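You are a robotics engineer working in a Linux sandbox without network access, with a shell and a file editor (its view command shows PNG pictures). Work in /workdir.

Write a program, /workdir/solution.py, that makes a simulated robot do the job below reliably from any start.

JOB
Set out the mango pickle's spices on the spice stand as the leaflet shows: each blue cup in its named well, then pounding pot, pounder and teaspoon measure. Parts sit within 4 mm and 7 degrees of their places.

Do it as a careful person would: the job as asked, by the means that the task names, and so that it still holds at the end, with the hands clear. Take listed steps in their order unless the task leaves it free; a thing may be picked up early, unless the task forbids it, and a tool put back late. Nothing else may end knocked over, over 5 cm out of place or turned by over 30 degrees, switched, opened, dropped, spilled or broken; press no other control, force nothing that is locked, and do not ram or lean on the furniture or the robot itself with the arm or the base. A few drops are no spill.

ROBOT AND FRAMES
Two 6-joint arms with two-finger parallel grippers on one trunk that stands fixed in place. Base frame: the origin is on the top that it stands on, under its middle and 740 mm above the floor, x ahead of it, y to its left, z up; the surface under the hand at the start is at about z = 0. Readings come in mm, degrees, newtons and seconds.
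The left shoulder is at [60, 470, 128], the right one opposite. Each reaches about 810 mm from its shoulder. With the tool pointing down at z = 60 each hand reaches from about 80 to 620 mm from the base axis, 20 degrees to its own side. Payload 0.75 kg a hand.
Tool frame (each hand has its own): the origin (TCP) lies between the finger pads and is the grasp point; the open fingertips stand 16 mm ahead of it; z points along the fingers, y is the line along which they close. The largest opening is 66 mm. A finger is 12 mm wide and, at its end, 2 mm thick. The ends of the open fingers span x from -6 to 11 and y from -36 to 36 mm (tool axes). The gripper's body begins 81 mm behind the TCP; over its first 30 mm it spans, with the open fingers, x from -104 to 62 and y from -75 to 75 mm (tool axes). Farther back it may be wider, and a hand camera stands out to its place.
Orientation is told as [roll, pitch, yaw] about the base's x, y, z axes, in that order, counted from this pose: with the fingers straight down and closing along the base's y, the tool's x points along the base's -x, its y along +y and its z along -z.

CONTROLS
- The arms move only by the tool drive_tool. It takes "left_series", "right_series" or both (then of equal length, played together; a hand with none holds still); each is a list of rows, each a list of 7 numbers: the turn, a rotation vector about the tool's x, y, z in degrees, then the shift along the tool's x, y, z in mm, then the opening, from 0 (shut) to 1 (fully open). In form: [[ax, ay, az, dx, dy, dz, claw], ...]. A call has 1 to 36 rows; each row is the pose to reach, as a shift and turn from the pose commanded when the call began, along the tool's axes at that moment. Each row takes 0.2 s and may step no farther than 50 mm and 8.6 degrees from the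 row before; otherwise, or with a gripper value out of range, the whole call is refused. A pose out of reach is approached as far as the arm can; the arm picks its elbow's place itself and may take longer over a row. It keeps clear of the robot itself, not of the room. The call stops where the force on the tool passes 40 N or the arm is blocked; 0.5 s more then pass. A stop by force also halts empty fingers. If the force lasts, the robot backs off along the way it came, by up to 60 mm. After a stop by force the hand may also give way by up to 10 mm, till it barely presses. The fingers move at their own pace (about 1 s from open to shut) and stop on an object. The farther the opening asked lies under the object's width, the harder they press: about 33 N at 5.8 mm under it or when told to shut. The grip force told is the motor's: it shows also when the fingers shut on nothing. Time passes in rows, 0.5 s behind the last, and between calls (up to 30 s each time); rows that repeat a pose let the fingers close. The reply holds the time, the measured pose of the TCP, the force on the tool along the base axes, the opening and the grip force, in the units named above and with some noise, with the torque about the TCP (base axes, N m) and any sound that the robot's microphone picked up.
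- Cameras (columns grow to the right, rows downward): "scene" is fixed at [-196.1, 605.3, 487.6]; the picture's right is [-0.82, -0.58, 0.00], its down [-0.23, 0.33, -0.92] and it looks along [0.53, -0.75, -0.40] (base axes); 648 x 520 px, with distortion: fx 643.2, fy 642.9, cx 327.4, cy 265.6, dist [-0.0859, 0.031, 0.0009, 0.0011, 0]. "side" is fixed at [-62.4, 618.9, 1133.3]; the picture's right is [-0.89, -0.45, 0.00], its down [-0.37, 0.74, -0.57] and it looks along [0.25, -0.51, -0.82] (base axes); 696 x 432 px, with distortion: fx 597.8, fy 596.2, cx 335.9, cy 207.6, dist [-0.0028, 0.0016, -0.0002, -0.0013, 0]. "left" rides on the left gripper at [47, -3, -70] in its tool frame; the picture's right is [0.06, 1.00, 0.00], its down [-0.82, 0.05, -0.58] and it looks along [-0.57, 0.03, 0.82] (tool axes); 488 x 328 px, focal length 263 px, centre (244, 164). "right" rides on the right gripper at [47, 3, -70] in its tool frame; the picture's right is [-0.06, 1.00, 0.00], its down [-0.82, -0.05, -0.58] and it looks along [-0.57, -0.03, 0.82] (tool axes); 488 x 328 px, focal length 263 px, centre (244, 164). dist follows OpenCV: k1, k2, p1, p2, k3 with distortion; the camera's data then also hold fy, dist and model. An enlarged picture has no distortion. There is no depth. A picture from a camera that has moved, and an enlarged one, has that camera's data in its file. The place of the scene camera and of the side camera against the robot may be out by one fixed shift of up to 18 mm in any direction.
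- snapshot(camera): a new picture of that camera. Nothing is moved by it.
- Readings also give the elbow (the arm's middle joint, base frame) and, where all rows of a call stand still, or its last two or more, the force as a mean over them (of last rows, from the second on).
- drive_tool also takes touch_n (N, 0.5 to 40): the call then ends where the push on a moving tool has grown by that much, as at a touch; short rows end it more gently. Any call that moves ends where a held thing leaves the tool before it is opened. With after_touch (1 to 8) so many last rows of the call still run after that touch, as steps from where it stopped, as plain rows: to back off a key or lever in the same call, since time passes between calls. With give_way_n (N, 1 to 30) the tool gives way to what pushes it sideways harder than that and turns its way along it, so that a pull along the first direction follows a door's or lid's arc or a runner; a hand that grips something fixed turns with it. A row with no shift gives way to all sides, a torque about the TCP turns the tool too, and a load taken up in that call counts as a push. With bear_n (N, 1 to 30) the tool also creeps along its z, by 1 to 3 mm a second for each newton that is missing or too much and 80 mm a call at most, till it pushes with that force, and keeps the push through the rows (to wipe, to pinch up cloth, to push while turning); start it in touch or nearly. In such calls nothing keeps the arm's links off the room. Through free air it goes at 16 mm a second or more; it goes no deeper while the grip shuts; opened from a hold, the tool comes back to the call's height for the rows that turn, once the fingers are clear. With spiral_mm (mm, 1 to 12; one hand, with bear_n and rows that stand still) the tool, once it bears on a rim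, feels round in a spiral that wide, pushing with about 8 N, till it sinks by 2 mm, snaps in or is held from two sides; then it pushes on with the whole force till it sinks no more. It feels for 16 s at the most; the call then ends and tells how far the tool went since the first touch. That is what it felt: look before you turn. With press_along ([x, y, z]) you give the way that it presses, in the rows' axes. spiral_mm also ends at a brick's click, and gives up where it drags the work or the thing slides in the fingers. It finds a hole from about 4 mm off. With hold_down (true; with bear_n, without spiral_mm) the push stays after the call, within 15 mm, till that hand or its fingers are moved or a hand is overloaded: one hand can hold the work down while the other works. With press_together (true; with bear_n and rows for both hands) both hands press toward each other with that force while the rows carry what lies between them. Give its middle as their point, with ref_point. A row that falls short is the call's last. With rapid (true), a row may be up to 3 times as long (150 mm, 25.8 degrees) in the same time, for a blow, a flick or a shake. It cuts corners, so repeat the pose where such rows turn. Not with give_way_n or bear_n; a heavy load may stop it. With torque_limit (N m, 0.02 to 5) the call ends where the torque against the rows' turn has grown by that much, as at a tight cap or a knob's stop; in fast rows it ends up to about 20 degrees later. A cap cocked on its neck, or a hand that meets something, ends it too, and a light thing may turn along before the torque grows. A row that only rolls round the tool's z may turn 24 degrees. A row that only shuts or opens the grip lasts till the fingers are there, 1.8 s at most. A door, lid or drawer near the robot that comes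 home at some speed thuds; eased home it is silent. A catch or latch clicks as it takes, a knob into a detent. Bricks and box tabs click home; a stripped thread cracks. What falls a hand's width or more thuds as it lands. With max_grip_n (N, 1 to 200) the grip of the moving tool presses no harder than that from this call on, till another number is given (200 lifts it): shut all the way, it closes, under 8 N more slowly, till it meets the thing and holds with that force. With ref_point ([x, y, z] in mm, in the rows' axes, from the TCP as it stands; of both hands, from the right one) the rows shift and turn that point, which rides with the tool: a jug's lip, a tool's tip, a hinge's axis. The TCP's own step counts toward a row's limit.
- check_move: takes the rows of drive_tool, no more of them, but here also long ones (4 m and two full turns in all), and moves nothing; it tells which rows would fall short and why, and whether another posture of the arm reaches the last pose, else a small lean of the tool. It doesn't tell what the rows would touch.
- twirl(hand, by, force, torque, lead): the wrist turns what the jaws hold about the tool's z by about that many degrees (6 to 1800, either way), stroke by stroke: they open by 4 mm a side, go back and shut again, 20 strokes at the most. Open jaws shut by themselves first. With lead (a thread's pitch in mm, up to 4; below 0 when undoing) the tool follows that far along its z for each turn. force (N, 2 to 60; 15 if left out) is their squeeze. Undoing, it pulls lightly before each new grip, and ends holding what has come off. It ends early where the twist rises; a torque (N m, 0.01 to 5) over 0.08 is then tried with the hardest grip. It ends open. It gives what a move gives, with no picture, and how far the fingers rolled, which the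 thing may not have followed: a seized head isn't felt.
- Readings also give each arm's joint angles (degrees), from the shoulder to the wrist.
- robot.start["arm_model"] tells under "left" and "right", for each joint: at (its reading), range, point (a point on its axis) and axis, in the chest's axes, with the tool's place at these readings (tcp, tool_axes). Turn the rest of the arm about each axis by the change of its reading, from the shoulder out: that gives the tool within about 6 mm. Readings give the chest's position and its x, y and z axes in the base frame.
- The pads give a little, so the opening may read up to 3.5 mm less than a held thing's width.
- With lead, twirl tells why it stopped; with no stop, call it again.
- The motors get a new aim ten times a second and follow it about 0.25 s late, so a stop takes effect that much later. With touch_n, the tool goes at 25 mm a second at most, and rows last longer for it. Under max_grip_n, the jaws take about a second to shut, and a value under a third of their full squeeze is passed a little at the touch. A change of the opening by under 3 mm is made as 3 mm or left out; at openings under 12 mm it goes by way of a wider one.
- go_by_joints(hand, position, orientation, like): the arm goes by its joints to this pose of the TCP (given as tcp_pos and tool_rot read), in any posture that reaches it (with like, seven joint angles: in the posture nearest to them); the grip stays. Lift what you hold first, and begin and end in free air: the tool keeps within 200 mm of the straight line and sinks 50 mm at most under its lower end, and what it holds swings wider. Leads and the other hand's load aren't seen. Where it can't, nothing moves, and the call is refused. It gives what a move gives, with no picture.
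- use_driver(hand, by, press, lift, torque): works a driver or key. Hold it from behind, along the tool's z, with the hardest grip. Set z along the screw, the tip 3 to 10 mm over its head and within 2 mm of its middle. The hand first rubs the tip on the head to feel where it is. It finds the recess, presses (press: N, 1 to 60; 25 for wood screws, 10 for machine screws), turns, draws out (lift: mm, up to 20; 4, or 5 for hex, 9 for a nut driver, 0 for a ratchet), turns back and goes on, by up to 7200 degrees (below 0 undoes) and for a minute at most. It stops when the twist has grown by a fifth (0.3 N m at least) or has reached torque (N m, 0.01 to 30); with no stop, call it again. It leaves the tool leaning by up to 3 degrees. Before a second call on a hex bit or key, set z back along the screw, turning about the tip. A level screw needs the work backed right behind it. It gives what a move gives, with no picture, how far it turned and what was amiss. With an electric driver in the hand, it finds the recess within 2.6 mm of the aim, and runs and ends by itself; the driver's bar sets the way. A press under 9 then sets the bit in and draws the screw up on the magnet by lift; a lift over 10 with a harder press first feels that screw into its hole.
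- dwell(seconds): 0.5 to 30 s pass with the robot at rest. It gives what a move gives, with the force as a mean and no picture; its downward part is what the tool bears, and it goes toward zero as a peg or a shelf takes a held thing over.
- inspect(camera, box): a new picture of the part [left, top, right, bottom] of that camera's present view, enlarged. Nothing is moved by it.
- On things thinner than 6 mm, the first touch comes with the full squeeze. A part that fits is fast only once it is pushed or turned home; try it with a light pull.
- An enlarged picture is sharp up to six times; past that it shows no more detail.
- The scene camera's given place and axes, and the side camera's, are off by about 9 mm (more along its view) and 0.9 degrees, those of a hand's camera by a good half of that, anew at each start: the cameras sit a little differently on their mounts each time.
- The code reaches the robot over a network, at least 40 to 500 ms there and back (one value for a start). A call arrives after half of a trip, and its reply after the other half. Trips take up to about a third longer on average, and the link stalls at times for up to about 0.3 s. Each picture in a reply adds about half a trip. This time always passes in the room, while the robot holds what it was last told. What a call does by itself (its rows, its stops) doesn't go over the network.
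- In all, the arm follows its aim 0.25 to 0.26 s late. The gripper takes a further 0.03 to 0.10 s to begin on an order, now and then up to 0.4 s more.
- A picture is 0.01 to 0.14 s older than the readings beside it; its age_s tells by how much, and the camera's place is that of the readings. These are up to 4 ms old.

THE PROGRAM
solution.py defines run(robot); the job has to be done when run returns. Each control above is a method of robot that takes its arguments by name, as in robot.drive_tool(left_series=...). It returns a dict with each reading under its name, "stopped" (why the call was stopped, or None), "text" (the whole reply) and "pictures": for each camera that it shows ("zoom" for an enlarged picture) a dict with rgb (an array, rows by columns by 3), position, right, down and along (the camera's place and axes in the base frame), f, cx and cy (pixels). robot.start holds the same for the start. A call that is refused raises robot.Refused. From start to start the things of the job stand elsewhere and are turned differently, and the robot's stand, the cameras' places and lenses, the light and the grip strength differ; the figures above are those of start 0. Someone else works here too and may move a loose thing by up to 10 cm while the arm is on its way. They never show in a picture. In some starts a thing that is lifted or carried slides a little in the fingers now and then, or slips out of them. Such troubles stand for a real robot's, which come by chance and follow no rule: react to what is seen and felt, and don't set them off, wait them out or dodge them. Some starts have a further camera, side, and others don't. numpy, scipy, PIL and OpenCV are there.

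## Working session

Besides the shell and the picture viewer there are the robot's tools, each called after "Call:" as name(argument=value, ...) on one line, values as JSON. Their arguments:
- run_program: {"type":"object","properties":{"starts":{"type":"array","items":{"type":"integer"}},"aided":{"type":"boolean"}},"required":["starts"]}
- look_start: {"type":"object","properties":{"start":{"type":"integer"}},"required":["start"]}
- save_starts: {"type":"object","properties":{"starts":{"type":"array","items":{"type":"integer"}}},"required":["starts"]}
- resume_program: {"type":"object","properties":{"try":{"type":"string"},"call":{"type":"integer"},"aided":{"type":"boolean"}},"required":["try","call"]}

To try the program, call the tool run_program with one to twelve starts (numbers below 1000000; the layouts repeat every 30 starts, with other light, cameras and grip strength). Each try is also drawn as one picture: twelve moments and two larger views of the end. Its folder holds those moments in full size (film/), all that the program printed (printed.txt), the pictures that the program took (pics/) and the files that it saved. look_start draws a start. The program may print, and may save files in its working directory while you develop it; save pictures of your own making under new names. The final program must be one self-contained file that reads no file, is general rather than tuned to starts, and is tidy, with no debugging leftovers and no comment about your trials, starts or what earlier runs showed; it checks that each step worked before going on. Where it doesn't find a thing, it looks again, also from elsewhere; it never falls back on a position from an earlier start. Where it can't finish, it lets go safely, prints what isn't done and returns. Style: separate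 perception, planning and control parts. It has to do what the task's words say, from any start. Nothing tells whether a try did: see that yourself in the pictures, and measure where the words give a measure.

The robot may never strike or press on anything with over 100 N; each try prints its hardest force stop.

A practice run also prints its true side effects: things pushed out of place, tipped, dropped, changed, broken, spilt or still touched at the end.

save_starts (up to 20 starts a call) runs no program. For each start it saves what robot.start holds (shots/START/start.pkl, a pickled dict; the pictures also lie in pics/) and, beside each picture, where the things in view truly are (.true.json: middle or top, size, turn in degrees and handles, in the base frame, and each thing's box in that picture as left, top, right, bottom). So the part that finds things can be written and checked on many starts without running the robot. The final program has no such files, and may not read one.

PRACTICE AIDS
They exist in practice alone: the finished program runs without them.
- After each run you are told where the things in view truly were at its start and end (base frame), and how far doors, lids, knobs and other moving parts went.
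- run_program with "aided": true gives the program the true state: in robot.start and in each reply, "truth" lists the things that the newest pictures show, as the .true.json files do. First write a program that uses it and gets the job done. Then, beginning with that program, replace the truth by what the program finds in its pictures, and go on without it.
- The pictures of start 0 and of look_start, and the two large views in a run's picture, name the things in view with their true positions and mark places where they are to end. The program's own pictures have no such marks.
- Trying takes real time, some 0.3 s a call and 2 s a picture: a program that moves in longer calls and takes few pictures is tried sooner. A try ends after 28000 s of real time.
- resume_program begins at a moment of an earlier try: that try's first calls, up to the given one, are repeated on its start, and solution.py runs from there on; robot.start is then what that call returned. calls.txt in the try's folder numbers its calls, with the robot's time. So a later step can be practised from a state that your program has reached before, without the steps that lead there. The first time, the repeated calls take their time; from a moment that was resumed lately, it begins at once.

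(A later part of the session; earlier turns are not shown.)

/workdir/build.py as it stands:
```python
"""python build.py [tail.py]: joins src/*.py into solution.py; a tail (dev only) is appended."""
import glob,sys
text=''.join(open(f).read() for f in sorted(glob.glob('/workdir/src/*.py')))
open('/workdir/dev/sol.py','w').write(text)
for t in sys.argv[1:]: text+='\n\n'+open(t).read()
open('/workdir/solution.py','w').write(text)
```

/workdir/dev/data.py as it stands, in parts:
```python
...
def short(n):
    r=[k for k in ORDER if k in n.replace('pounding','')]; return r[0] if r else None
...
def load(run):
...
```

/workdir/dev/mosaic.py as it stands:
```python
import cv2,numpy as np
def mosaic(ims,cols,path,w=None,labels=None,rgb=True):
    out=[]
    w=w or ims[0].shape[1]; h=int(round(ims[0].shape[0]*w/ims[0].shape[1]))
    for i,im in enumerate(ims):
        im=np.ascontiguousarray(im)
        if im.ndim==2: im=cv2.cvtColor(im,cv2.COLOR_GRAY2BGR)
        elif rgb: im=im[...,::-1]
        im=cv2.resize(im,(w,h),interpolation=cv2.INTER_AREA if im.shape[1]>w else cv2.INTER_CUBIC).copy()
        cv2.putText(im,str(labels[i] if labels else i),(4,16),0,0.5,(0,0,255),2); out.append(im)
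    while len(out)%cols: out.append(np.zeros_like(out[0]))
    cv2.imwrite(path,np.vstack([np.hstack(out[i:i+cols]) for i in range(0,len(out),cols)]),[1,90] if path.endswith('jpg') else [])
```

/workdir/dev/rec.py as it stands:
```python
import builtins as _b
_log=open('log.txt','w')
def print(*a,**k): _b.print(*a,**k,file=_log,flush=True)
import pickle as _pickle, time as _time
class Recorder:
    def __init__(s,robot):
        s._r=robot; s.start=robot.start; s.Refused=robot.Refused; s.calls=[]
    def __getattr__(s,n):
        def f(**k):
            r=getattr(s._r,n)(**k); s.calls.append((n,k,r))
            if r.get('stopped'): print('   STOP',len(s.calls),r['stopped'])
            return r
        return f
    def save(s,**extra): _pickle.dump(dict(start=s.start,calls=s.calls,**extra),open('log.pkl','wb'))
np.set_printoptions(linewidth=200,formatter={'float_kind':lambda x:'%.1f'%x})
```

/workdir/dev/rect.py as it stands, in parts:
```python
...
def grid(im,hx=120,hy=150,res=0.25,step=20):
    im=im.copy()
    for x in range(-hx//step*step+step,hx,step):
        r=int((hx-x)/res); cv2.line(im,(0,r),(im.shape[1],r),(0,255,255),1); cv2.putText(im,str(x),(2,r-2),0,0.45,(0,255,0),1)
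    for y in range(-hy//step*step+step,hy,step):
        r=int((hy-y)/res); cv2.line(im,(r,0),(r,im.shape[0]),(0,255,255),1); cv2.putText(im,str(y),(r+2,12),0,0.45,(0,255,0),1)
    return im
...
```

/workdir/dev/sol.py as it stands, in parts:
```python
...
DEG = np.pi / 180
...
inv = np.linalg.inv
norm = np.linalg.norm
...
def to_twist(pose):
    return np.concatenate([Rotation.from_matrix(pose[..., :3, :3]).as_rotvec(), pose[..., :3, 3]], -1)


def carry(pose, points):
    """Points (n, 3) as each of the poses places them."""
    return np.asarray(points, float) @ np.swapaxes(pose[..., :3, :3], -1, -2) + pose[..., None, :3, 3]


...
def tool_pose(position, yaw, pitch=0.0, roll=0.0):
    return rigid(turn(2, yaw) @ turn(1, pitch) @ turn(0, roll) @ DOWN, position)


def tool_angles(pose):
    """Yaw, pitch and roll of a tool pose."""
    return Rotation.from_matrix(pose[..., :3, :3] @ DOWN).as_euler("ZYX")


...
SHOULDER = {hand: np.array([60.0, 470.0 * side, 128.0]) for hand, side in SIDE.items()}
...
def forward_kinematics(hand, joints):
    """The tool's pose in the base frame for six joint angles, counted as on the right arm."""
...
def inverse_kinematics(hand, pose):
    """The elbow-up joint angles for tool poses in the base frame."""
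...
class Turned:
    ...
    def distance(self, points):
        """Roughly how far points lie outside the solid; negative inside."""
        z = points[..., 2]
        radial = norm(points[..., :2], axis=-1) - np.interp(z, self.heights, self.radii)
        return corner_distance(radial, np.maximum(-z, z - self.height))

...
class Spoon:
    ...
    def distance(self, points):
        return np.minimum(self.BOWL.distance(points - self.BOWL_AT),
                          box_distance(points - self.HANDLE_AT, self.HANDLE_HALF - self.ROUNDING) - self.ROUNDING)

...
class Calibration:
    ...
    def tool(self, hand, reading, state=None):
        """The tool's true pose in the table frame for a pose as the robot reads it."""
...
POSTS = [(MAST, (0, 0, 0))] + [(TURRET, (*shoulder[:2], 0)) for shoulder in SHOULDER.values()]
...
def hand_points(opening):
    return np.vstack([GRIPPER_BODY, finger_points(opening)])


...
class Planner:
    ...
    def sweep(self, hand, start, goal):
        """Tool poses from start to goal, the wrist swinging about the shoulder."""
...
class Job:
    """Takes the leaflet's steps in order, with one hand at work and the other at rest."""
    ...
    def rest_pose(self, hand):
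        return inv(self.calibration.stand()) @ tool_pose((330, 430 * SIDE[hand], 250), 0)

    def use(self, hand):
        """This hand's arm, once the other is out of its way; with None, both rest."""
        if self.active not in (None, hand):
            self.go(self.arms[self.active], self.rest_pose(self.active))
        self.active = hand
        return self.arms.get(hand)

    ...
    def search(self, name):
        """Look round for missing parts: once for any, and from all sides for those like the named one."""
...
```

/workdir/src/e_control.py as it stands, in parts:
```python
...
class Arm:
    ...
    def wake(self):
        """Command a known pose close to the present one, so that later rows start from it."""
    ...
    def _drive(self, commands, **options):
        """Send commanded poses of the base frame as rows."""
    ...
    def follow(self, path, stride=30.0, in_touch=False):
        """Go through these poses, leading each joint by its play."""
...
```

View /workdir/view/a.jpg

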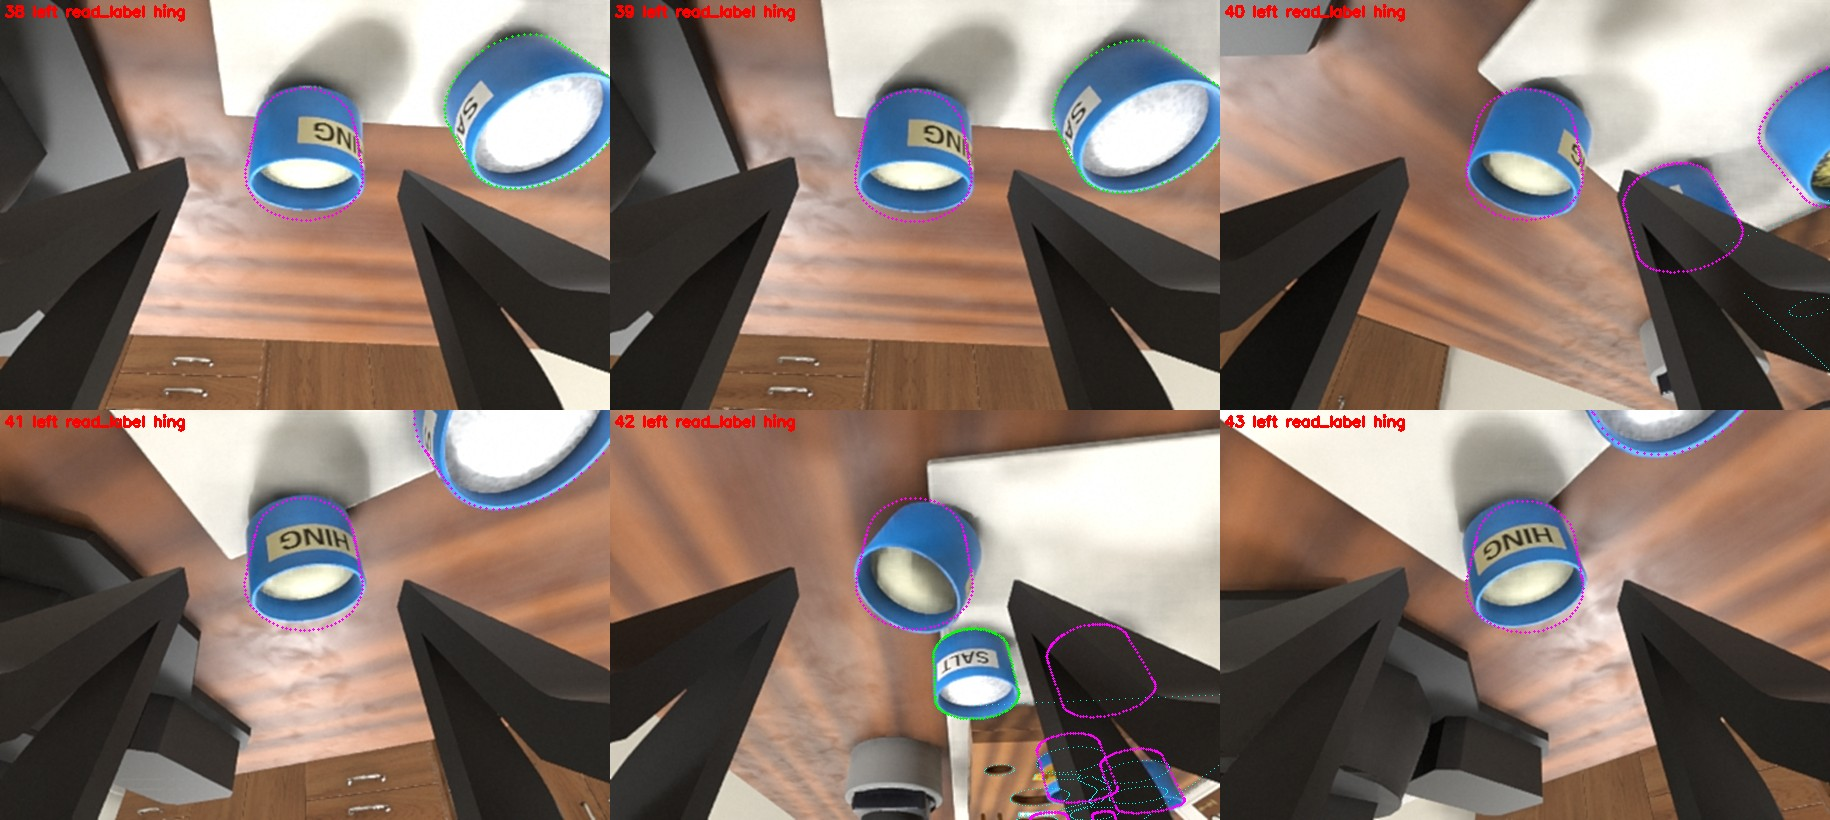

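```bash
cd /workdir/dev; python - <<'E'
from data import *
import json,os,re
for s in range(30):
    seen={}
    for f in glob.glob(f'../shots/{s}/pics/*.true.json')+glob.glob(f'../shots/{s}/*.true.json'):
        J=json.load(open(f))
        for t in J if isinstance(J,list) else J['things']:
            if short(t['name']): seen[short(t['name'])]=t
    odd=[(n,t['centre'],t['tilt'],t['foot_top_z']) for n,t in seen.items() if t['tilt']>1 or t['foot_top_z'][0]!=8]
    if odd or len(seen)<8: print(s,len(seen),odd)
for d in sorted(glob.glob('../runs/01[3-9]*')):
    if not os.path.exists(d+'/log.pkl'): continue
    D=pickle.load(open(d+'/log.pkl','rb'))
    for i,(n,k,r) in enumerate(D['calls']):
        for l in r['text'].splitlines():
            if n!='snapshot' and not re.match(r'(left|right)_|chest|t:|(left|right) joints allow|stopped',l): print(d[8:],i+1,l[:170], r.get(l[:5].strip()+'_tcp_pos'))
E
```

```text
15 8 [('hing', [54.0, 273.0, 25.0], 21, [-5.0, 54.0])]
013_start27 362 left hand out of reach, approached as far as the arm can: row 9 (row 9: joint 5 at its end (1 is at the shoulder); short by 4.0 mm and 0.0 degrees) [226.2, 74.3, 353.2]
013_start8 363 left hand out of reach, approached as far as the arm can: row 5 (row 5: joint 5 at its end (1 is at the shoulder); short by 5.0 mm and 0.0 degrees) [157.6, 63.9, 348.0]
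013_start8 365 left hand out of reach, approached as far as the arm can: row 7 (row 7: joint 5 at its end (1 is at the shoulder); short by 4.0 mm and 0.0 degrees) [154.8, 75.2, 365.2]
014_start0 31 1.66 times; it has an f, cx and cy of its own None
014_start0 34 2.91 times; it has an f, cx and cy of its own None
014_start0 37 1.93 times; it has an f, cx and cy of its own None
014_start0 41 2.04 times; it has an f, cx and cy of its own None
014_start0 45 4.07 times; it has an f, cx and cy of its own None
014_start0 48 2.62 times; it has an f, cx and cy of its own None
014_start0 52 2.38 times; it has an f, cx and cy of its own None
014_start0 55 3.19 times; it has an f, cx and cy of its own None
014_start0 59 2.62 times; it has an f, cx and cy of its own None
014_start8 31 1.72 times; it has an f, cx and cy of its own None
014_start8 34 1.92 times; it has an f, cx and cy of its own None
014_start8 37 2.39 times; it has an f, cx and cy of its own None
014_start8 41 2.38 times; it has an f, cx and cy of its own None
014_start8 45 2.49 times; it has an f, cx and cy of its own None
014_start8 48 2.14 times; it has an f, cx and cy of its own None
014_start8 52 2.39 times; it has an f, cx and cy of its own None
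014_start8 55 3.60 times; it has an f, cx and cy of its own None
014_start8 59 2.60 times; it has an f, cx and cy of its own None
015_start25 340 right hand out of reach, approached as far as the arm can: row 5 (row 5: the arm would meet the robot's body; short by 3.0 mm and 0.0 degrees) [100.5, -321.1, 28.5]
016_start0 31 1.94 times; it has an f, cx and cy of its own None
016_start0 35 2.01 times; it has an f, cx and cy of its own None
016_start0 38 3.56 times; it has an f, cx and cy of its own None
016_start0 42 3.56 times; it has an f, cx and cy of its own None
016_start0 45 2.20 times; it has an f, cx and cy of its own None
016_start0 48 2.90 times; it has an f, cx and cy of its own None
016_start0 51 2.76 times; it has an f, cx and cy of its own None
016_start0 55 3.39 times; it has an f, cx and cy of its own None
019_start307 118 the right upper arm leant on something, up to 48 N None
019_start307 118 hardest press of base, trunk or arm so far: 47 N None
019_start307 118 stops so far: 1 None
019_start307 119 the right upper arm leant on something, up to 28 N None
019_start307 119 hardest press of base, trunk or arm so far: 47 N None
019_start307 119 stops so far: 1 None
019_start307 120 hardest press of base, trunk or arm so far: 47 N None
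019_start307 120 stops so far: 1 None
019_start307 121 hardest press of base, trunk or arm so far: 47 N None
019_start307 121 stops so far: 1 None
019_start307 123 hardest press of base, trunk or arm so far: 47 N None
019_start307 123 stops so far: 1 None
019_start307 125 hardest press of base, trunk or arm so far: 47 N None
019_start307 125 stops so far: 1 None
019_start307 127 hardest press of base, trunk or arm so far: 47 N None
019_start307 127 stops so far: 1 None
019_start307 129 hardest press of base, trunk or arm so far: 47 N None
019_start307 129 stops so far: 1 None
019_start307 130 hardest press of base, trunk or arm so far: 47 N None
019_start307 130 stops so far: 1 None
019_start307 131 hardest press of base, trunk or arm so far: 47 N None
019_start307 131 stops so far: 1 None
019_start307 133 hardest press of base, trunk or arm so far: 47 N None
019_start307 133 stops so far: 1 None
019_start307 134 hardest press of base, trunk or arm so far: 47 N None
019_start307 134 stops so far: 1 None
019_start307 136 hardest press of base, trunk or arm so far: 47 N None
019_start307 136 stops so far: 1 None
019_start307 137 hardest press of base, trunk or arm so far: 47 N None
019_start307 137 stops so far: 1 None
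019_start307 138 hardest press of base, trunk or arm so far: 47 N None
019_start307 138 stops so far: 1 None
019_start307 139 hardest press of base, trunk or arm so far: 47 N None
019_start307 139 stops so far: 1 None
019_start307 141 hardest press of base, trunk or arm so far: 47 N None
019_start307 141 stops so far: 1 None
019_start307 142 hardest press of base, trunk or arm so far: 47 N None
019_start307 142 stops so far: 1 None
019_start307 143 hardest press of base, trunk or arm so far: 47 N None
019_start307 143 stops so far: 1 None
019_start307 144 hardest press of base, trunk or arm so far: 47 N None
019_start307 144 stops so far: 1 None
019_start307 145 hardest press of base, trunk or arm so far: 47 N None
019_start307 145 stops so far: 1 None
019_start307 146 hardest press of base, trunk or arm so far: 47 N None
019_start307 146 stops so far: 1 None
019_start307 148 hardest press of base, trunk or arm so far: 47 N None
019_start307 148 stops so far: 1 None
019_start307 149 hardest press of base, trunk or arm so far: 47 N None
019_start307 149 stops so far: 1 None
019_start307 151 hardest press of base, trunk or arm so far: 47 N None
019_start307 151 stops so far: 1 None
019_start307 153 hardest press of base, trunk or arm so far: 47 N None
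019_start307 153 stops so far: 1 None
019_start307 154 hardest press of base, trunk or arm so far: 47 N None
019_start307 154 stops so far: 1 None
019_start307 156 hardest press of base, trunk or arm so far: 47 N None
019_start307 156 stops so far: 1 None
019_start307 157 hardest press of base, trunk or arm so far: 47 N None
019_start307 157 stops so far: 1 None
019_start307 158 hardest press of base, trunk or arm so far: 47 N None
019_start307 158 stops so far: 1 None
019_start307 160 hardest press of base, trunk or arm so far: 47 N None
019_start307 160 stops so far: 1 None
019_start307 161 hardest press of base, trunk or arm so far: 47 N None
019_start307 161 stops so far: 1 None
019_start307 163 hardest press of base, trunk or arm so far: 47 N None
019_start307 163 stops so far: 1 None
019_start307 165 hardest press of base, trunk or arm so far: 47 N None
019_start307 165 stops so far: 1 None
019_start307 166 hardest press of base, trunk or arm so far: 47 N None
019_start307 166 stops so far: 1 None
019_start307 167 hardest press of base, trunk or arm so far: 47 N None
019_start307 167 stops so far: 1 None
019_start307 168 hardest press of base, trunk or arm so far: 47 N None
019_start307 168 stops so far: 1 None
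019_start307 170 hardest press of base, trunk or arm so far: 47 N None
019_start307 170 stops so far: 1 None
019_start307 171 hardest press of base, trunk or arm so far: 47 N None
019_start307 171 stops so far: 1 None
019_start307 172 hardest press of base, trunk or arm so far: 47 N None
019_start307 172 stops so far: 1 None
019_start307 174 hardest press of base, trunk or arm so far: 47 N None
019_start307 174 stops so far: 1 None
019_start307 175 hardest press of base, trunk or arm so far: 47 N None
019_start307 175 stops so far: 1 None
019_start307 176 hardest press of base, trunk or arm so far: 47 N None
019_start307 176 stops so far: 1 None
019_start307 177 hardest press of base, trunk or arm so far: 47 N None
019_start307 177 stops so far: 1 None
019_start307 179 hardest press of base, trunk or arm so far: 47 N None
019_start307 179 stops so far: 1 None
019_start307 180 hardest press of base, trunk or arm so far: 47 N None
019_start307 180 stops so far: 1 None
019_start307 181 hardest press of base, trunk or arm so far: 47 N None
019_start307 181 stops so far: 1 None
019_start307 182 hardest press of base, trunk or arm so far: 47 N None
019_start307 182 stops so far: 1 None
019_start307 183 hardest press of base, trunk or arm so far: 47 N None
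019_start307 183 stops so far: 1 None
019_start307 184 hardest press of base, trunk or arm so far: 47 N None
019_start307 184 stops so far: 1 None
019_start307 186 hardest press of base, trunk or arm so far: 47 N None
019_start307 186 stops so far: 1 None
019_start307 187 hardest press of base, trunk or arm so far: 47 N None
019_start307 187 stops so far: 1 None
019_start307 188 hardest press of base, trunk or arm so far: 47 N None
019_start307 188 stops so far: 1 None
019_start307 189 hardest press of base, trunk or arm so far: 47 N None
019_start307 189 stops so far: 1 None
019_start307 190 hardest press of base, trunk or arm so far: 47 N None
019_start307 190 stops so far: 1 None
019_start307 191 hardest press of base, trunk or arm so far: 47 N None
019_start307 191 stops so far: 1 None
019_start307 192 hardest press of base, trunk or arm so far: 47 N None
019_start307 192 stops so far: 1 None
019_start307 194 hardest press of base, trunk or arm so far: 47 N None
019_start307 194 stops so far: 1 None
019_start307 196 hardest press of base, trunk or arm so far: 47 N None
019_start307 196 stops so far: 1 None
019_start307 197 hardest press of base, trunk or arm so far: 47 N None
019_start307 197 stops so far: 1 None
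019_start307 199 hardest press of base, trunk or arm so far: 47 N None
019_start307 199 stops so far: 1 None
019_start307 200 hardest press of base, trunk or arm so far: 47 N None
019_start307 200 stops so far: 1 None
019_start307 201 hardest press of base, trunk or arm so far: 47 N None
019_start307 201 stops so far: 1 None
019_start307 203 hardest press of base, trunk or arm so far: 47 N None
019_start307 203 stops so far: 1 None
019_start307 205 hardest press of base, trunk or arm so far: 47 N None
019_start307 205 stops so far: 1 None
019_start307 206 hardest press of base, trunk or arm so far: 47 N None
019_start307 206 stops so far: 1 None
019_start307 208 hardest press of base, trunk or arm so far: 47 N None
019_start307 208 stops so far: 1 None
019_start307 209 hardest press of base, trunk or arm so far: 47 N None
019_start307 209 stops so far: 1 None
019_start307 210 hardest press of base, trunk or arm so far: 47 N None
019_start307 210 stops so far: 1 None
019_start307 212 hardest press of base, trunk or arm so far: 47 N None
019_start307 212 stops so far: 1 None
019_start307 213 hardest press of base, trunk or arm so far: 47 N None
019_start307 213 stops so far: 1 None
019_start307 214 hardest press of base, trunk or arm so far: 47 N None
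019_start307 214 stops so far: 1 None
019_start307 215 hardest press of base, trunk or arm so far: 47 N None
019_start307 215 stops so far: 1 None
019_start307 217 hardest press of base, trunk or arm so far: 47 N None
019_start307 217 stops so far: 1 None
019_start307 218 hardest press of base, trunk or arm so far: 47 N None
019_start307 218 stops so far: 1 None
019_start307 219 hardest press of base, trunk or arm so far: 47 N None
019_start307 219 stops so far: 1 None
019_start307 220 hardest press of base, trunk or arm so far: 47 N None
019_start307 220 stops so far: 1 None
019_start307 221 hardest press of base, trunk or arm so far: 47 N None
019_start307 221 stops so far: 1 None
019_start307 222 hardest press of base, trunk or arm so far: 47 N None
019_start307 222 stops so far: 1 None
019_start307 224 hardest press of base, trunk or arm so far: 47 N None
019_start307 224 stops so far: 1 None
019_start307 225 hardest press of base, trunk or arm so far: 47 N None
019_start307 225 stops so far: 1 None
019_start307 227 hardest press of base, trunk or arm so far: 47 N None
019_start307 227 stops so far: 1 None
019_start307 229 hardest press of base, trunk or arm so far: 47 N None
019_start307 229 stops so far: 1 None
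019_start307 230 hardest press of base, trunk or arm so far: 47 N None
019_start307 230 stops so far: 1 None
019_start307 232 hardest press of base, trunk or arm so far: 47 N None
019_start307 232 stops so far: 1 None
019_start307 233 hardest press of base, trunk or arm so far: 47 N None
019_start307 233 stops so far: 1 None
019_start307 235 hardest press of base, trunk or arm so far: 47 N None
019_start307 235 stops so far: 1 None
019_start307 237 hardest press of base, trunk or arm so far: 47 N None
019_start307 237 stops so far: 1 None
019_start307 238 hardest press of base, trunk or arm so far: 47 N None
019_start307 238 stops so far: 1 None
019_start307 239 hardest press of base, trunk or arm so far: 47 N None
019_start307 239 stops so far: 1 None
019_start307 240 hardest press of base, trunk or arm so far: 47 N None
019_start307 240 stops so far: 1 None
019_start307 241 hardest press of base, trunk or arm so far: 47 N None
019_start307 241 stops so far: 1 None
019_start307 242 hardest press of base, trunk or arm so far: 47 N None
019_start307 242 stops so far: 1 None
019_start307 243 hardest press of base, trunk or arm so far: 47 N None
019_start307 243 stops so far: 1 None
019_start307 244 hardest press of base, trunk or arm so far: 47 N None
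019_start307 244 stops so far: 1 None
019_start307 246 hardest press of base, trunk or arm so far: 47 N None
019_start307 246 stops so far: 1 None
019_start307 247 hardest press of base, trunk or arm so far: 47 N None
019_start307 247 stops so far: 1 None
019_start307 248 hardest press of base, trunk or arm so far: 47 N None
019_start307 248 stops so far: 1 None
019_start307 250 hardest press of base, trunk or arm so far: 47 N None
019_start307 250 stops so far: 1 None
019_start307 251 hardest press of base, trunk or arm so far: 47 N None
019_start307 251 stops so far: 1 None
019_start307 252 hardest press of base, trunk or arm so far: 47 N None
019_start307 252 stops so far: 1 None
019_start307 253 hardest press of base, trunk or arm so far: 47 N None
019_start307 253 stops so far: 1 None
019_start307 254 hardest press of base, trunk or arm so far: 47 N None
019_start307 254 stops so far: 1 None
019_start307 255 hardest press of base, trunk or arm so far: 47 N None
019_start307 255 stops so far: 1 None
019_start307 257 hardest press of base, trunk or arm so far: 47 N None
019_start307 257 stops so far: 1 None
019_start307 258 hardest press of base, trunk or arm so far: 47 N None
019_start307 258 stops so far: 1 None
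019_start307 259 hardest press of base, trunk or arm so far: 47 N None
019_start307 259 stops so far: 1 None
019_start307 260 hardest press of base, trunk or arm so far: 47 N None
019_start307 260 stops so far: 1 None
019_start307 261 hardest press of base, trunk or arm so far: 47 N None
019_start307 261 stops so far: 1 None
019_start307 262 hardest press of base, trunk or arm so far: 47 N None
019_start307 262 stops so far: 1 None
019_start307 264 hardest press of base, trunk or arm so far: 47 N None
019_start307 264 stops so far: 1 None
019_start307 265 hardest press of base, trunk or arm so far: 47 N None
019_start307 265 stops so far: 1 None
019_start307 267 hardest press of base, trunk or arm so far: 47 N None
019_start307 267 stops so far: 1 None
019_start307 269 hardest press of base, trunk or arm so far: 47 N None
< truncated lines 261-852 >
...m so far: 51 N None
019_start318 333 stops so far: 1 None
019_start318 334 hardest press of base, trunk or arm so far: 51 N None
019_start318 334 stops so far: 1 None
019_start318 335 hardest press of base, trunk or arm so far: 51 N None
019_start318 335 stops so far: 1 None
019_start318 336 hardest press of base, trunk or arm so far: 51 N None
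019_start318 336 stops so far: 1 None
019_start318 337 hardest press of base, trunk or arm so far: 51 N None
019_start318 337 stops so far: 1 None
019_start318 338 hardest press of base, trunk or arm so far: 51 N None
019_start318 338 stops so far: 1 None
019_start318 339 hardest press of base, trunk or arm so far: 51 N None
019_start318 339 stops so far: 1 None
019_start318 341 hardest press of base, trunk or arm so far: 51 N None
019_start318 341 stops so far: 1 None
019_start318 343 hardest press of base, trunk or arm so far: 51 N None
019_start318 343 stops so far: 1 None
019_start318 344 hardest press of base, trunk or arm so far: 51 N None
019_start318 344 stops so far: 1 None
019_start318 345 hardest press of base, trunk or arm so far: 51 N None
019_start318 345 stops so far: 1 None
019_start318 346 hardest press of base, trunk or arm so far: 51 N None
019_start318 346 stops so far: 1 None
019_start318 347 hardest press of base, trunk or arm so far: 51 N None
019_start318 347 stops so far: 1 None
019_start318 348 hardest press of base, trunk or arm so far: 51 N None
019_start318 348 stops so far: 1 None
019_start318 349 hardest press of base, trunk or arm so far: 51 N None
019_start318 349 stops so far: 1 None
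019_start318 350 hardest press of base, trunk or arm so far: 51 N None
019_start318 350 stops so far: 1 None
019_start318 352 hardest press of base, trunk or arm so far: 51 N None
019_start318 352 stops so far: 1 None
019_start318 354 hardest press of base, trunk or arm so far: 51 N None
019_start318 354 stops so far: 1 None
019_start318 355 hardest press of base, trunk or arm so far: 51 N None
019_start318 355 stops so far: 1 None
019_start318 356 hardest press of base, trunk or arm so far: 51 N None
019_start318 356 stops so far: 1 None
019_start318 357 hardest press of base, trunk or arm so far: 51 N None
019_start318 357 stops so far: 1 None
019_start318 359 hardest press of base, trunk or arm so far: 51 N None
019_start318 359 stops so far: 1 None
019_start318 360 hardest press of base, trunk or arm so far: 51 N None
019_start318 360 stops so far: 1 None
019_start318 362 hardest press of base, trunk or arm so far: 51 N None
019_start318 362 stops so far: 1 None
019_start318 363 hardest press of base, trunk or arm so far: 51 N None
019_start318 363 stops so far: 1 None
019_start318 365 hardest press of base, trunk or arm so far: 51 N None
019_start318 365 stops so far: 1 None
019_start318 366 hardest press of base, trunk or arm so far: 51 N None
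019_start318 366 stops so far: 1 None
019_start318 368 hardest press of base, trunk or arm so far: 51 N None
019_start318 368 stops so far: 1 None
019_start318 370 hardest press of base, trunk or arm so far: 51 N None
019_start318 370 stops so far: 1 None
019_start318 372 hardest press of base, trunk or arm so far: 51 N None
019_start318 372 stops so far: 1 None
019_start318 374 hardest press of base, trunk or arm so far: 51 N None
019_start318 374 stops so far: 1 None
019_start319 32 the right upper arm leant on something, up to 45 N None
019_start319 32 hardest press of base, trunk or arm so far: 44 N None
019_start319 32 stops so far: 1 None
019_start319 33 hardest press of base, trunk or arm so far: 44 N None
019_start319 33 stops so far: 1 None
019_start319 34 hardest press of base, trunk or arm so far: 44 N None
019_start319 34 stops so far: 1 None
019_start319 35 the right upper arm leant on something, up to 49 N None
019_start319 35 hardest press of base, trunk or arm so far: 48 N None
019_start319 35 stops so far: 2 None
019_start319 36 hardest press of base, trunk or arm so far: 48 N None
019_start319 36 stops so far: 2 None
019_start319 37 the right upper arm leant on something, up to 4 N None
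019_start319 37 hardest press of base, trunk or arm so far: 48 N None
019_start319 37 stops so far: 2 None
019_start319 38 the right upper arm leant on something, up to 24 N None
019_start319 38 hardest press of base, trunk or arm so far: 48 N None
019_start319 38 stops so far: 2 None
019_start319 40 hardest press of base, trunk or arm so far: 48 N None
019_start319 40 stops so far: 2 None
019_start319 42 hardest press of base, trunk or arm so far: 48 N None
019_start319 42 stops so far: 2 None
019_start319 44 hardest press of base, trunk or arm so far: 48 N None
019_start319 44 stops so far: 2 None
019_start319 46 hardest press of base, trunk or arm so far: 48 N None
019_start319 46 stops so far: 2 None
019_start319 48 hardest press of base, trunk or arm so far: 48 N None
019_start319 48 stops so far: 2 None
019_start319 49 hardest press of base, trunk or arm so far: 48 N None
019_start319 49 stops so far: 2 None
019_start319 50 hardest press of base, trunk or arm so far: 48 N None
019_start319 50 stops so far: 2 None
019_start319 51 hardest press of base, trunk or arm so far: 48 N None
019_start319 51 stops so far: 2 None
019_start319 53 hardest press of base, trunk or arm so far: 48 N None
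019_start319 53 stops so far: 2 None
019_start319 54 hardest press of base, trunk or arm so far: 48 N None
019_start319 54 stops so far: 2 None
019_start319 55 hardest press of base, trunk or arm so far: 48 N None
019_start319 55 stops so far: 2 None
019_start319 56 hardest press of base, trunk or arm so far: 48 N None
019_start319 56 stops so far: 2 None
019_start319 57 hardest press of base, trunk or arm so far: 48 N None
019_start319 57 stops so far: 2 None
019_start319 59 hardest press of base, trunk or arm so far: 48 N None
019_start319 59 stops so far: 2 None
019_start319 60 hardest press of base, trunk or arm so far: 48 N None
019_start319 60 stops so far: 2 None
019_start319 61 hardest press of base, trunk or arm so far: 48 N None
019_start319 61 stops so far: 2 None
019_start319 62 hardest press of base, trunk or arm so far: 48 N None
019_start319 62 stops so far: 2 None
019_start319 64 hardest press of base, trunk or arm so far: 48 N None
019_start319 64 stops so far: 2 None
019_start319 65 hardest press of base, trunk or arm so far: 48 N None
019_start319 65 stops so far: 2 None
019_start319 66 hardest press of base, trunk or arm so far: 48 N None
019_start319 66 stops so far: 2 None
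019_start319 67 hardest press of base, trunk or arm so far: 48 N None
019_start319 67 stops so far: 2 None
019_start319 68 hardest press of base, trunk or arm so far: 48 N None
019_start319 68 stops so far: 2 None
019_start319 69 hardest press of base, trunk or arm so far: 48 N None
019_start319 69 stops so far: 2 None
019_start319 71 hardest press of base, trunk or arm so far: 48 N None
019_start319 71 stops so far: 2 None
019_start319 72 hardest press of base, trunk or arm so far: 48 N None
019_start319 72 stops so far: 2 None
019_start319 74 hardest press of base, trunk or arm so far: 48 N None
019_start319 74 stops so far: 2 None
019_start319 76 hardest press of base, trunk or arm so far: 48 N None
019_start319 76 stops so far: 2 None
019_start319 77 hardest press of base, trunk or arm so far: 48 N None
019_start319 77 stops so far: 2 None
019_start319 79 hardest press of base, trunk or arm so far: 48 N None
019_start319 79 stops so far: 2 None
019_start319 80 hardest press of base, trunk or arm so far: 48 N None
019_start319 80 stops so far: 2 None
019_start319 82 hardest press of base, trunk or arm so far: 48 N None
019_start319 82 stops so far: 2 None
019_start319 84 hardest press of base, trunk or arm so far: 48 N None
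019_start319 84 stops so far: 2 None
019_start319 86 the right upper arm leant on something, up to 93 N None
019_start319 86 hardest press of base, trunk or arm so far: 92 N None
019_start319 86 stops so far: 3 None
019_start319 87 the right upper arm leant on something, up to 54 N None
019_start319 87 hardest press of base, trunk or arm so far: 92 N None
019_start319 87 stops so far: 3 None
019_start319 88 the right upper arm leant on something, up to 31 N None
019_start319 88 hardest press of base, trunk or arm so far: 92 N None
019_start319 88 stops so far: 3 None
019_start319 89 the right upper arm leant on something, up to 34 N None
019_start319 89 hardest press of base, trunk or arm so far: 92 N None
019_start319 89 stops so far: 3 None
019_start319 91 hardest press of base, trunk or arm so far: 92 N None
019_start319 91 stops so far: 3 None
019_start319 93 the right upper arm leant on something, up to 60 N None
019_start319 93 hardest press of base, trunk or arm so far: 92 N None
019_start319 93 stops so far: 4 None
019_start319 94 hardest press of base, trunk or arm so far: 92 N None
019_start319 94 stops so far: 4 None
019_start319 95 the right upper arm leant on something, up to 45 N None
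019_start319 95 hardest press of base, trunk or arm so far: 92 N None
019_start319 95 stops so far: 5 None
019_start319 96 hardest press of base, trunk or arm so far: 92 N None
019_start319 96 stops so far: 5 None
019_start319 98 hardest press of base, trunk or arm so far: 92 N None
019_start319 98 stops so far: 5 None
019_start319 100 the right upper arm leant on something, up to 59 N None
019_start319 100 hardest press of base, trunk or arm so far: 92 N None
019_start319 100 stops so far: 6 None
019_start319 101 hardest press of base, trunk or arm so far: 92 N None
019_start319 101 stops so far: 6 None
019_start319 102 the right upper arm leant on something, up to 35 N None
019_start319 102 hardest press of base, trunk or arm so far: 92 N None
019_start319 102 stops so far: 6 None
019_start319 103 the right upper arm leant on something, up to 41 N None
019_start319 103 hardest press of base, trunk or arm so far: 92 N None
019_start319 103 stops so far: 6 None
019_start319 105 hardest press of base, trunk or arm so far: 92 N None
019_start319 105 stops so far: 6 None
019_start319 107 the right upper arm leant on something, up to 51 N None
019_start319 107 hardest press of base, trunk or arm so far: 92 N None
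019_start319 107 stops so far: 7 None
019_start319 108 hardest press of base, trunk or arm so far: 92 N None
019_start319 108 stops so far: 7 None
019_start319 109 the right upper arm leant on something, up to 45 N None
019_start319 109 hardest press of base, trunk or arm so far: 92 N None
019_start319 109 stops so far: 8 None
019_start319 110 hardest press of base, trunk or arm so far: 92 N None
019_start319 110 stops so far: 8 None
019_start319 112 hardest press of base, trunk or arm so far: 92 N None
019_start319 112 stops so far: 8 None
019_start319 114 the right upper arm leant on something, up to 49 N None
019_start319 114 hardest press of base, trunk or arm so far: 92 N None
019_start319 114 stops so far: 9 None
019_start319 115 the right upper arm leant on something, up to 14 N None
019_start319 115 hardest press of base, trunk or arm so far: 92 N None
019_start319 115 stops so far: 9 None
019_start319 116 the right upper arm leant on something, up to 42 N None
019_start319 116 hardest press of base, trunk or arm so far: 92 N None
019_start319 116 stops so far: 10 None
019_start319 117 hardest press of base, trunk or arm so far: 92 N None
019_start319 117 stops so far: 10 None
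019_start319 119 hardest press of base, trunk or arm so far: 92 N None
019_start319 119 stops so far: 10 None
019_start319 121 the right upper arm leant on something, up to 63 N None
019_start319 121 hardest press of base, trunk or arm so far: 92 N None
019_start319 121 stops so far: 11 None
019_start319 122 hardest press of base, trunk or arm so far: 92 N None
019_start319 122 stops so far: 11 None
019_start319 123 the right upper arm leant on something, up to 45 N None
019_start319 123 hardest press of base, trunk or arm so far: 92 N None
019_start319 123 stops so far: 12 None
019_start319 124 hardest press of base, trunk or arm so far: 92 N None
019_start319 124 stops so far: 12 None
019_start319 126 hardest press of base, trunk or arm so far: 92 N None
019_start319 126 stops so far: 12 None
019_start319 128 the right upper arm leant on something, up to 50 N None
019_start319 128 hardest press of base, trunk or arm so far: 92 N None
019_start319 128 stops so far: 13 None
019_start319 129 the right upper arm leant on something, up to 13 N None
019_start319 129 hardest press of base, trunk or arm so far: 92 N None
019_start319 129 stops so far: 13 None
019_start319 130 the right upper arm leant on something, up to 36 N None
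019_start319 130 hardest press of base, trunk or arm so far: 92 N None
019_start319 130 stops so far: 13 None
019_start319 131 the right upper arm leant on something, up to 38 N None
019_start319 131 hardest press of base, trunk or arm so far: 92 N None
019_start319 131 stops so far: 13 None
019_start319 133 hardest press of base, trunk or arm so far: 92 N None
019_start319 133 stops so far: 13 None
019_start319 135 the right upper arm leant on something, up to 48 N None
019_start319 135 hardest press of base, trunk or arm so far: 92 N None
019_start319 135 stops so far: 14 None
019_start319 136 the right upper arm leant on something, up to 13 N None
019_start319 136 hardest press of base, trunk or arm so far: 92 N None
019_start319 136 stops so far: 14 None
019_start319 137 the right upper arm leant on something, up to 44 N None
019_start319 137 hardest press of base, trunk or arm so far: 92 N None
019_start319 137 stops so far: 15 None
019_start319 138 hardest press of base, trunk or arm so far: 92 N None
019_start319 138 stops so far: 15 None
019_start319 140 hardest press of base, trunk or arm so far: 92 N None
019_start319 140 stops so far: 15 None
019_start319 142 the right upper arm leant on something, up to 46 N None
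019_start319 142 hardest press of base, trunk or arm so far: 92 N None
019_start319 142 stops so far: 16 None
019_start319 143 the right upper arm leant on something, up to 8 N None
019_start319 143 hardest press of base, trunk or arm so far: 92 N None
019_start319 143 stops so far: 16 None
019_start319 144 the right upper arm leant on something, up to 39 N None
019_start319 144 hardest press of base, trunk or arm so far: 92 N None
019_start319 144 stops so far: 16 None
019_start319 145 the right upper arm leant on something, up to 41 N None
019_start319 145 hardest press of base, trunk or arm so far: 92 N None
019_start319 145 stops so far: 16 None
019_start319 146 hardest press of base, trunk or arm so far: 92 N None
019_start319 146 stops so far: 16 None
019_start319 147 hardest press of base, trunk or arm so far: 92 N None
019_start319 147 stops so far: 16 None
019_start324 53 right hand out of reach, approached as far as the arm can: row 11 (row 11: the arm would meet the robot's body; short by 8.0 mm and 7.0 degrees) [183.5, -383.8, 76.9]
019_start329 127 heard: thud None
```

```bash
cd /workdir
cat > dev/probe.py <<'E'
import re
def run(robot):
    robot=Recorder(robot); job=Job(robot); out=[]
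    for hand,arm in job.arms.items():
        arm.wake(); arm.follow(job.planner.sweep(hand,arm.pose,job.rest_pose(hand)))
    arm=job.arms['right']; cal=job.calibration
    def pose(w,s): return forward_kinematics('right',np.array([w,s,80-s,0,100,0])*DEG)
    def goto(a,b):
        n=int(max(abs(a[0]-b[0]),abs(a[1]-b[1]))/3)+2
        arm._drive(np.array([pose(*q) for q in np.linspace(a,b,n)[1:]]+[pose(*b)]))
    arm.follow(job.planner.sweep('right',arm.pose,cal.tool('right',pose(10,-10))))
    at=(10,-10)
    for w in (8,12,16,20,30,45,55,65,90,120):
        goto(at,(w,-10)); s=-18 if w>40 else -30; goto((w,-10),(w,s)); hit=False
        while s>-56 and not hit:
            s-=0.7
            try: arm._drive(np.array([pose(w,s)]*2))
            except Setback as e: hit=True
            hit=hit or 'leant' in arm.reply['text'] or 'out of reach' in arm.reply['text']
        q=arm.reply['right_joint angles']; r=300*np.sin(q[1]*DEG)
        print('waist',w,q[:2],'top',round(60+r*np.cos(q[0]*DEG)),round(-470+r*np.sin(q[0]*DEG)),[l[:90] for l in arm.reply['text'].splitlines() if 'leant' in l or 'out of reach' in l])
        goto((w,s),(w,-10)); at=(w,-10)
    goto(at,(45,0))
    rng=np.random.default_rng(0)
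    for k in range(420):
        centre=SHOULDER['right']*[1,1,0] if k<320 else np.zeros(3)
        b=rng.uniform(0,100)*DEG if k<320 else rng.uniform(-100,-0)*DEG
        z=rng.choice([25,35,50,70,100,140,200]); pitch=rng.uniform(-30,30)*DEG
        yaw=(b if k<320 else 80*DEG)+rng.uniform(-150,150)*DEG
        P=np.array([tool_pose(centre+[r*np.cos(b),r*np.sin(b),z],yaw,pitch) for r in np.arange(290,60,-7)])
        rows=np.c_[to_twist(inv(arm.command)@P)/np.repeat([DEG,1],3),np.ones(len(P))]
        try: r=robot.check_move(right_series=rows.tolist()); t=r['text']
        except robot.Refused as e: t='refused '+str(e)
        out.append((k,P,t))
    robot.calls=[]; robot.save(out=out)
E
python build.py dev/rec.py dev/probe.py
```

```text
(no output)
```

Call:
run_program(starts=[19], aided=true)

```text
start 19: the program ran to its end; ended at 374 s after 688 calls; force stops 0; side effects: none; picture: runs/020_start19/film.png
truly, at the start (base frame, mm): turmeric cup middle [69.0, -311.0, 26.0], turned 58.0 degrees; chilli cup middle [185.0, -309.0, 26.0], turned -101.0 degrees; hing cup middle [108.0, 268.0, 26.0], turned -92.0 degrees; mustard cup middle [236.0, 208.0, 26.0], turned 88.0 degrees; salt cup middle [108.0, 183.0, 26.0], turned -74.0 degrees; brass pounding pot middle [160.0, -217.0, 33.0], turned 36.0 degrees; brass pounder middle [220.0, 268.0, 61.0], turned -90.0 degrees; teaspoon measure middle [276.0, -262.0, 16.0], turned -90.0 degrees; spice stand leaflet middle [440.0, 86.0, 133.0], turned -94.0 degrees
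truly, at the end (base frame, mm): turmeric cup middle [69.0, -311.0, 26.0], turned 58.0 degrees; chilli cup middle [185.0, -309.0, 26.0], turned -101.0 degrees; hing cup middle [108.0, 268.0, 26.0], turned -92.0 degrees; mustard cup middle [236.0, 208.0, 26.0], turned 88.0 degrees; salt cup middle [108.0, 183.0, 26.0], turned -74.0 degrees; brass pounding pot middle [160.0, -217.0, 33.0], turned 36.0 degrees; brass pounder middle [220.0, 268.0, 61.0], turned -90.0 degrees; teaspoon measure middle [276.0, -262.0, 16.0], turned -90.0 degrees; spice stand middle [180.0, -17.0, 29.0], turned -90.0 degrees; spice work board middle [180.0, -17.0, 14.0], turned -90.0 degrees; spice stand leaflet middle [440.0, 86.0, 133.0], turned -94.0 degrees
```

```bash
cd /workdir/dev; cut -c1-200 ../runs/020_start19/log.txt | head -20; python - <<'E'
from data import *
D=pickle.load(open('../runs/020_start19/log.pkl','rb'))
for k,P,t in D['out'][:4]: print(k,t[:520],'\n')
E
```

```text
waist 8 [8.1, -56.5] top -188 -505 []
waist 12 [11.8, -46.8] top -154 -515 ['the right upper arm leant on something, up to 6 N']
waist 16 [15.9, -38.7] top -120 -521 ['the right upper arm leant on something, up to 15 N']
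waist 20 [19.9, -37.0] top -110 -531 ['the right upper arm leant on something, up to 9 N']
waist 30 [29.8, -37.4] top -98 -561 ['the right upper arm leant on something, up to 13 N']
waist 45 [44.7, -37.8] top -71 -599 ['the right upper arm leant on something, up to 16 N']
waist 55 [55.2, -34.7] top -37 -610 ['the right upper arm leant on something, up to 22 N']
waist 65 [64.5, -33.4] top -11 -619 ['the right upper arm leant on something, up to 18 N']
waist 90 [90.0, -34.3] top 60 -639 ['the right upper arm leant on something, up to 27 N']
waist 120 [119.5, -36.7] top 148 -626 ['the right upper arm leant on something, up to 13 N']
0 right hand would fall short: row 25, 26, 27, 28, 29, 30, 31, 32, 33 (row 25: the arm would meet the robot's body; short by 9.0 mm and 0.0 degrees; no clear posture reaches the last pose from here) 

1 right hand would fall short: row 23, 24, 25, 26, 27, 28, 29, 30, 31, 32, 33 (row 23: the arm would meet the robot's body; short by 4.0 mm and 0.0 degrees; no clear posture reaches the last pose from here) 

2 right hand would fall short: row 23, 24, 25, 26, 27, 28, 29, 30, 31, 32, 33 (row 23: the arm would meet the robot's body; short by 4.0 mm and 0.0 degrees; no clear posture reaches the last pose from here) 

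3 right hand would fall short: row 1, 2, 3, 4, 5, 6, 7, 8, 9, 10, 11, 12, 13, 14, 15, 16, 17, 18, 19, 20, 21, 22, 23, 24, 25, 26, 27, 28, 29, 30, 31, 32, 33 (row 1: joint 6 at its end (1 is at the shoulder); short by 73.0 mm and 38.0 degrees; no clear posture reaches the last pose from here) 
```

```bash
cd /workdir/dev; cat > body.py <<'E'
from data import *
import re,collections
D=pickle.load(open('../runs/020_start19/log.pkl','rb'))
B=[];why=collections.Counter()
for k,P,t in D['out']:
    m=re.search(r'\(row (\d+): ([^;]*); short by ([\d.]+) mm and ([\d.]+)',t)
    why[(k<320,m.group(2) if m else t[:40], bool(m) and int(m.group(1))>1)]+=1
    if m and 'body' in m.group(2) and int(m.group(1))>1:
        i=int(m.group(1))-1; s=min(float(m.group(3)),7)/7
        p=P[i].copy(); p[:3,3]=P[i][:3,3]*(1-s)+P[i-1][:3,3]*s; B.append((k,p))
if __name__=='__main__':
  for w in why.items(): print(w)
  pts=hand_points(66)
  for near in (True,False):
    rows=[]
    for k,p in B:
        if (k<320)!=near: continue
        shape,foot=POSTS[2] if near else POSTS[0]; X=carry(p,pts)-foot; d=shape.distance(X)-8; j=d.argmin(); q=inverse_kinematics('right',p)/DEG
        rows.append([d.min(),p[2,3],tool_angles(p)[1]/DEG,*q[[1,2,3,4,5]],*pts[j],X[j,2]])
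    rows=np.array(rows); rows=rows[np.argsort(-rows[:,0])]; np.set_printoptions(precision=0)
    print(len(rows),np.percentile(rows[:,0],[0,10,25,50,75,90,100])); print(rows[:14]); print(rows[len(rows)//2-2:len(rows)//2+2])
E
python body.py
```

```text
((True, "the arm would meet the robot's body", True), 260)
((True, 'joint 6 at its end (1 is at the shoulder)', False), 9)
((True, 'every row is in reach', False), 50)
((True, 'joint 5 at its end (1 is at the shoulder)', True), 1)
((False, 'every row is in reach', False), 35)
((False, "the arm would meet the robot's body", True), 58)
((False, 'joint 6 at its end (1 is at the shoulder)', False), 6)
((False, "the arm would meet the robot's body", False), 1)
260 [-34. -21.   4.  24.  36.  43.  50.]
[[  50.   50.    7.  -23.  150.    5.   60.   29.   66.  -14.  -58.  116.]
 [  50.   50.   28.   -9.  143.    4.   74.    6.   66.  -14.  -58.  132.]
 [  47.   35.   13.  -24.  155.  -16.   44. -106.  -28.   59.  -52.   80.]
 [  47.   35.    4.  -21.  152.   -5.   48. -113.  -28.   59.  -52.   85.]
 [  47.   35.   17.  -14.  148.   -8.   62.  -19.   27.   59.  -42.   83.]
 [  47.   50.   28.  -10.  143.   11.   72.   18.    8.  -35.   16.   40.]
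 [  47.   35.   21.  -18.  153.   27.   51.   66.  -24.  -77.  -74.   96.]
 [  46.   70.   28.  -13.  141.   -9.   78.  -15.    8.   35.   16.   60.]
 [  46.   50.   29.  -13.  147.  -26.   66.  -41.   24.   77.  -74.  126.]
 [  46.   35.    7.  -19.  150.   -6.   54.  -40.   27.   59.  -42.   80.]
 [  46.   50.   -8.  -22.  149.   -8.   58.  130.  -24.  -77.  -74.  127.]
 [  46.   35.    1.  -21.  152.    1.   50.   90.   -8.  -77.  -74.  109.]
 [  46.   70.   16.  -22.  146.   11.   69.   34.   13.  -45.   -8.   81.]
 [  45.   70.   29.  -12.  141.   -8.   79.  -13.    8.   35.   16.   60.]]
[[  24.   25.   26.   -9.  149.   24.   59.   38.   -2.  -35.   16.   10.]
 [  24.   25.  -17.  -29.  162.  -19.   35.   54.   45.  -45. -215.  217.]
 [  24.   70.  -21.  -18.  144.  -11.   73.  154. -120.  -35.  -88.  195.]
 [  24.   70.  -13.  -32.  152.  -14.   60.   92.   24.  -77.  -74.  137.]]
58 [-36. -26. -24. -20. -13.  -8.  32.]
[[  32.  200.   -5.   -0.   96.    2.   80.  -28.  -28.  -59.  -42.  244.]
 [  24.  200.   -5.    6.   87.   -4.   82.   42.  -16.   37.  -23.  224.]
 [   7.  140.    2.    1.  106.   -0.   76.   -9. -120.  -35.  -88.  223.]
 [   1.  140.   -0.   16.   86.    0.   78.  -77.  -85.  -35.  -88.  229.]
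 [  -4.   50.   -7.    8.  116.    5.   51.  -41. -104.  -35. -150.  211.]
 [  -7.   25.   28.   18.  112.   34.   33.  113.    8.  -35.   16.   15.]
 [  -8.   35.  -10.   12.  115.    7.   46.  -37.  -28.  -59.  -42.   81.]
 [  -9.   35.  -14.   23.   97.   13.   50.  -53.  -13.   48.  -14.   52.]
 [  -9.   50.   11.   11.  113.  -12.   51. -114.   12.  -43.   -2.   54.]
 [  -9.  140.  -22.    7.  101.  -23.   72.   93.  -28.   59.  -42.  189.]
 [ -10.  100.   24.   16.   97.  -15.   87.  -36.  -45.  -45. -150.  218.]
 [ -10.  140.   16.    8.   99.  -17.   77.  -75.   24.  -77.  -74.  218.]
 [ -11.  100.   18.   12.  101.   17.   76.   58.  -24.   77.  -74.  163.]
 [ -12.   25.  -27.   10.  124.    8.   19.  -13. -104.   35.  -88.  150.]]
[[ -19.  140.  -21.    9.   99.  -22.   69.   82.    8.   77.  -74.  206.]
 [ -19.  100.   17.   19.   90.   16.   78.   62.   12.   43.   -2.  105.]
 [ -20.   25.   21.   21.  104.  -23.   43. -116.  -24.  -77.  -74.   86.]
 [ -20.   35.   23.   22.  101.  -28.   48. -104.  -24.  -63.  -74.   93.]]
```

```bash
cd /workdir/dev; cat > body2.py <<'E'
from body import *
import matplotlib; matplotlib.use('Agg'); import matplotlib.pyplot as plt
f,a=plt.subplots(2,4,figsize=(18,8)); a=a.ravel()
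S=SHOULDER['right']*[1,1,0]
for k,p in B:
    if k>=320: continue
    t=p[:3,3]-S; r=norm(t[:2]); u=t[:2]/r; out=np.degrees(np.arcsin(-p[:2,2]@u)); j=[25,35,50,70,100,140,200].index(round(t[2]))
    a[j].scatter(out,r,c=[np.degrees(np.arctan2(np.cross(np.r_[u,0],p[:3,0])[2],u@p[:2,0]))],cmap='hsv',vmin=-180,vmax=180); a[j].set_title(str(round(t[2]))); a[j].grid(True); a[j].set_ylim(50,220)
plt.tight_layout(); plt.savefig('../view/b.jpg',dpi=80)
E
python body2.py 2>&1 | tail -3
```

```text
    import matplotlib; matplotlib.use('Agg'); import matplotlib.pyplot as plt
    ^^^^^^^^^^^^^^^^^
ModuleNotFoundError: No module named 'matplotlib'
```

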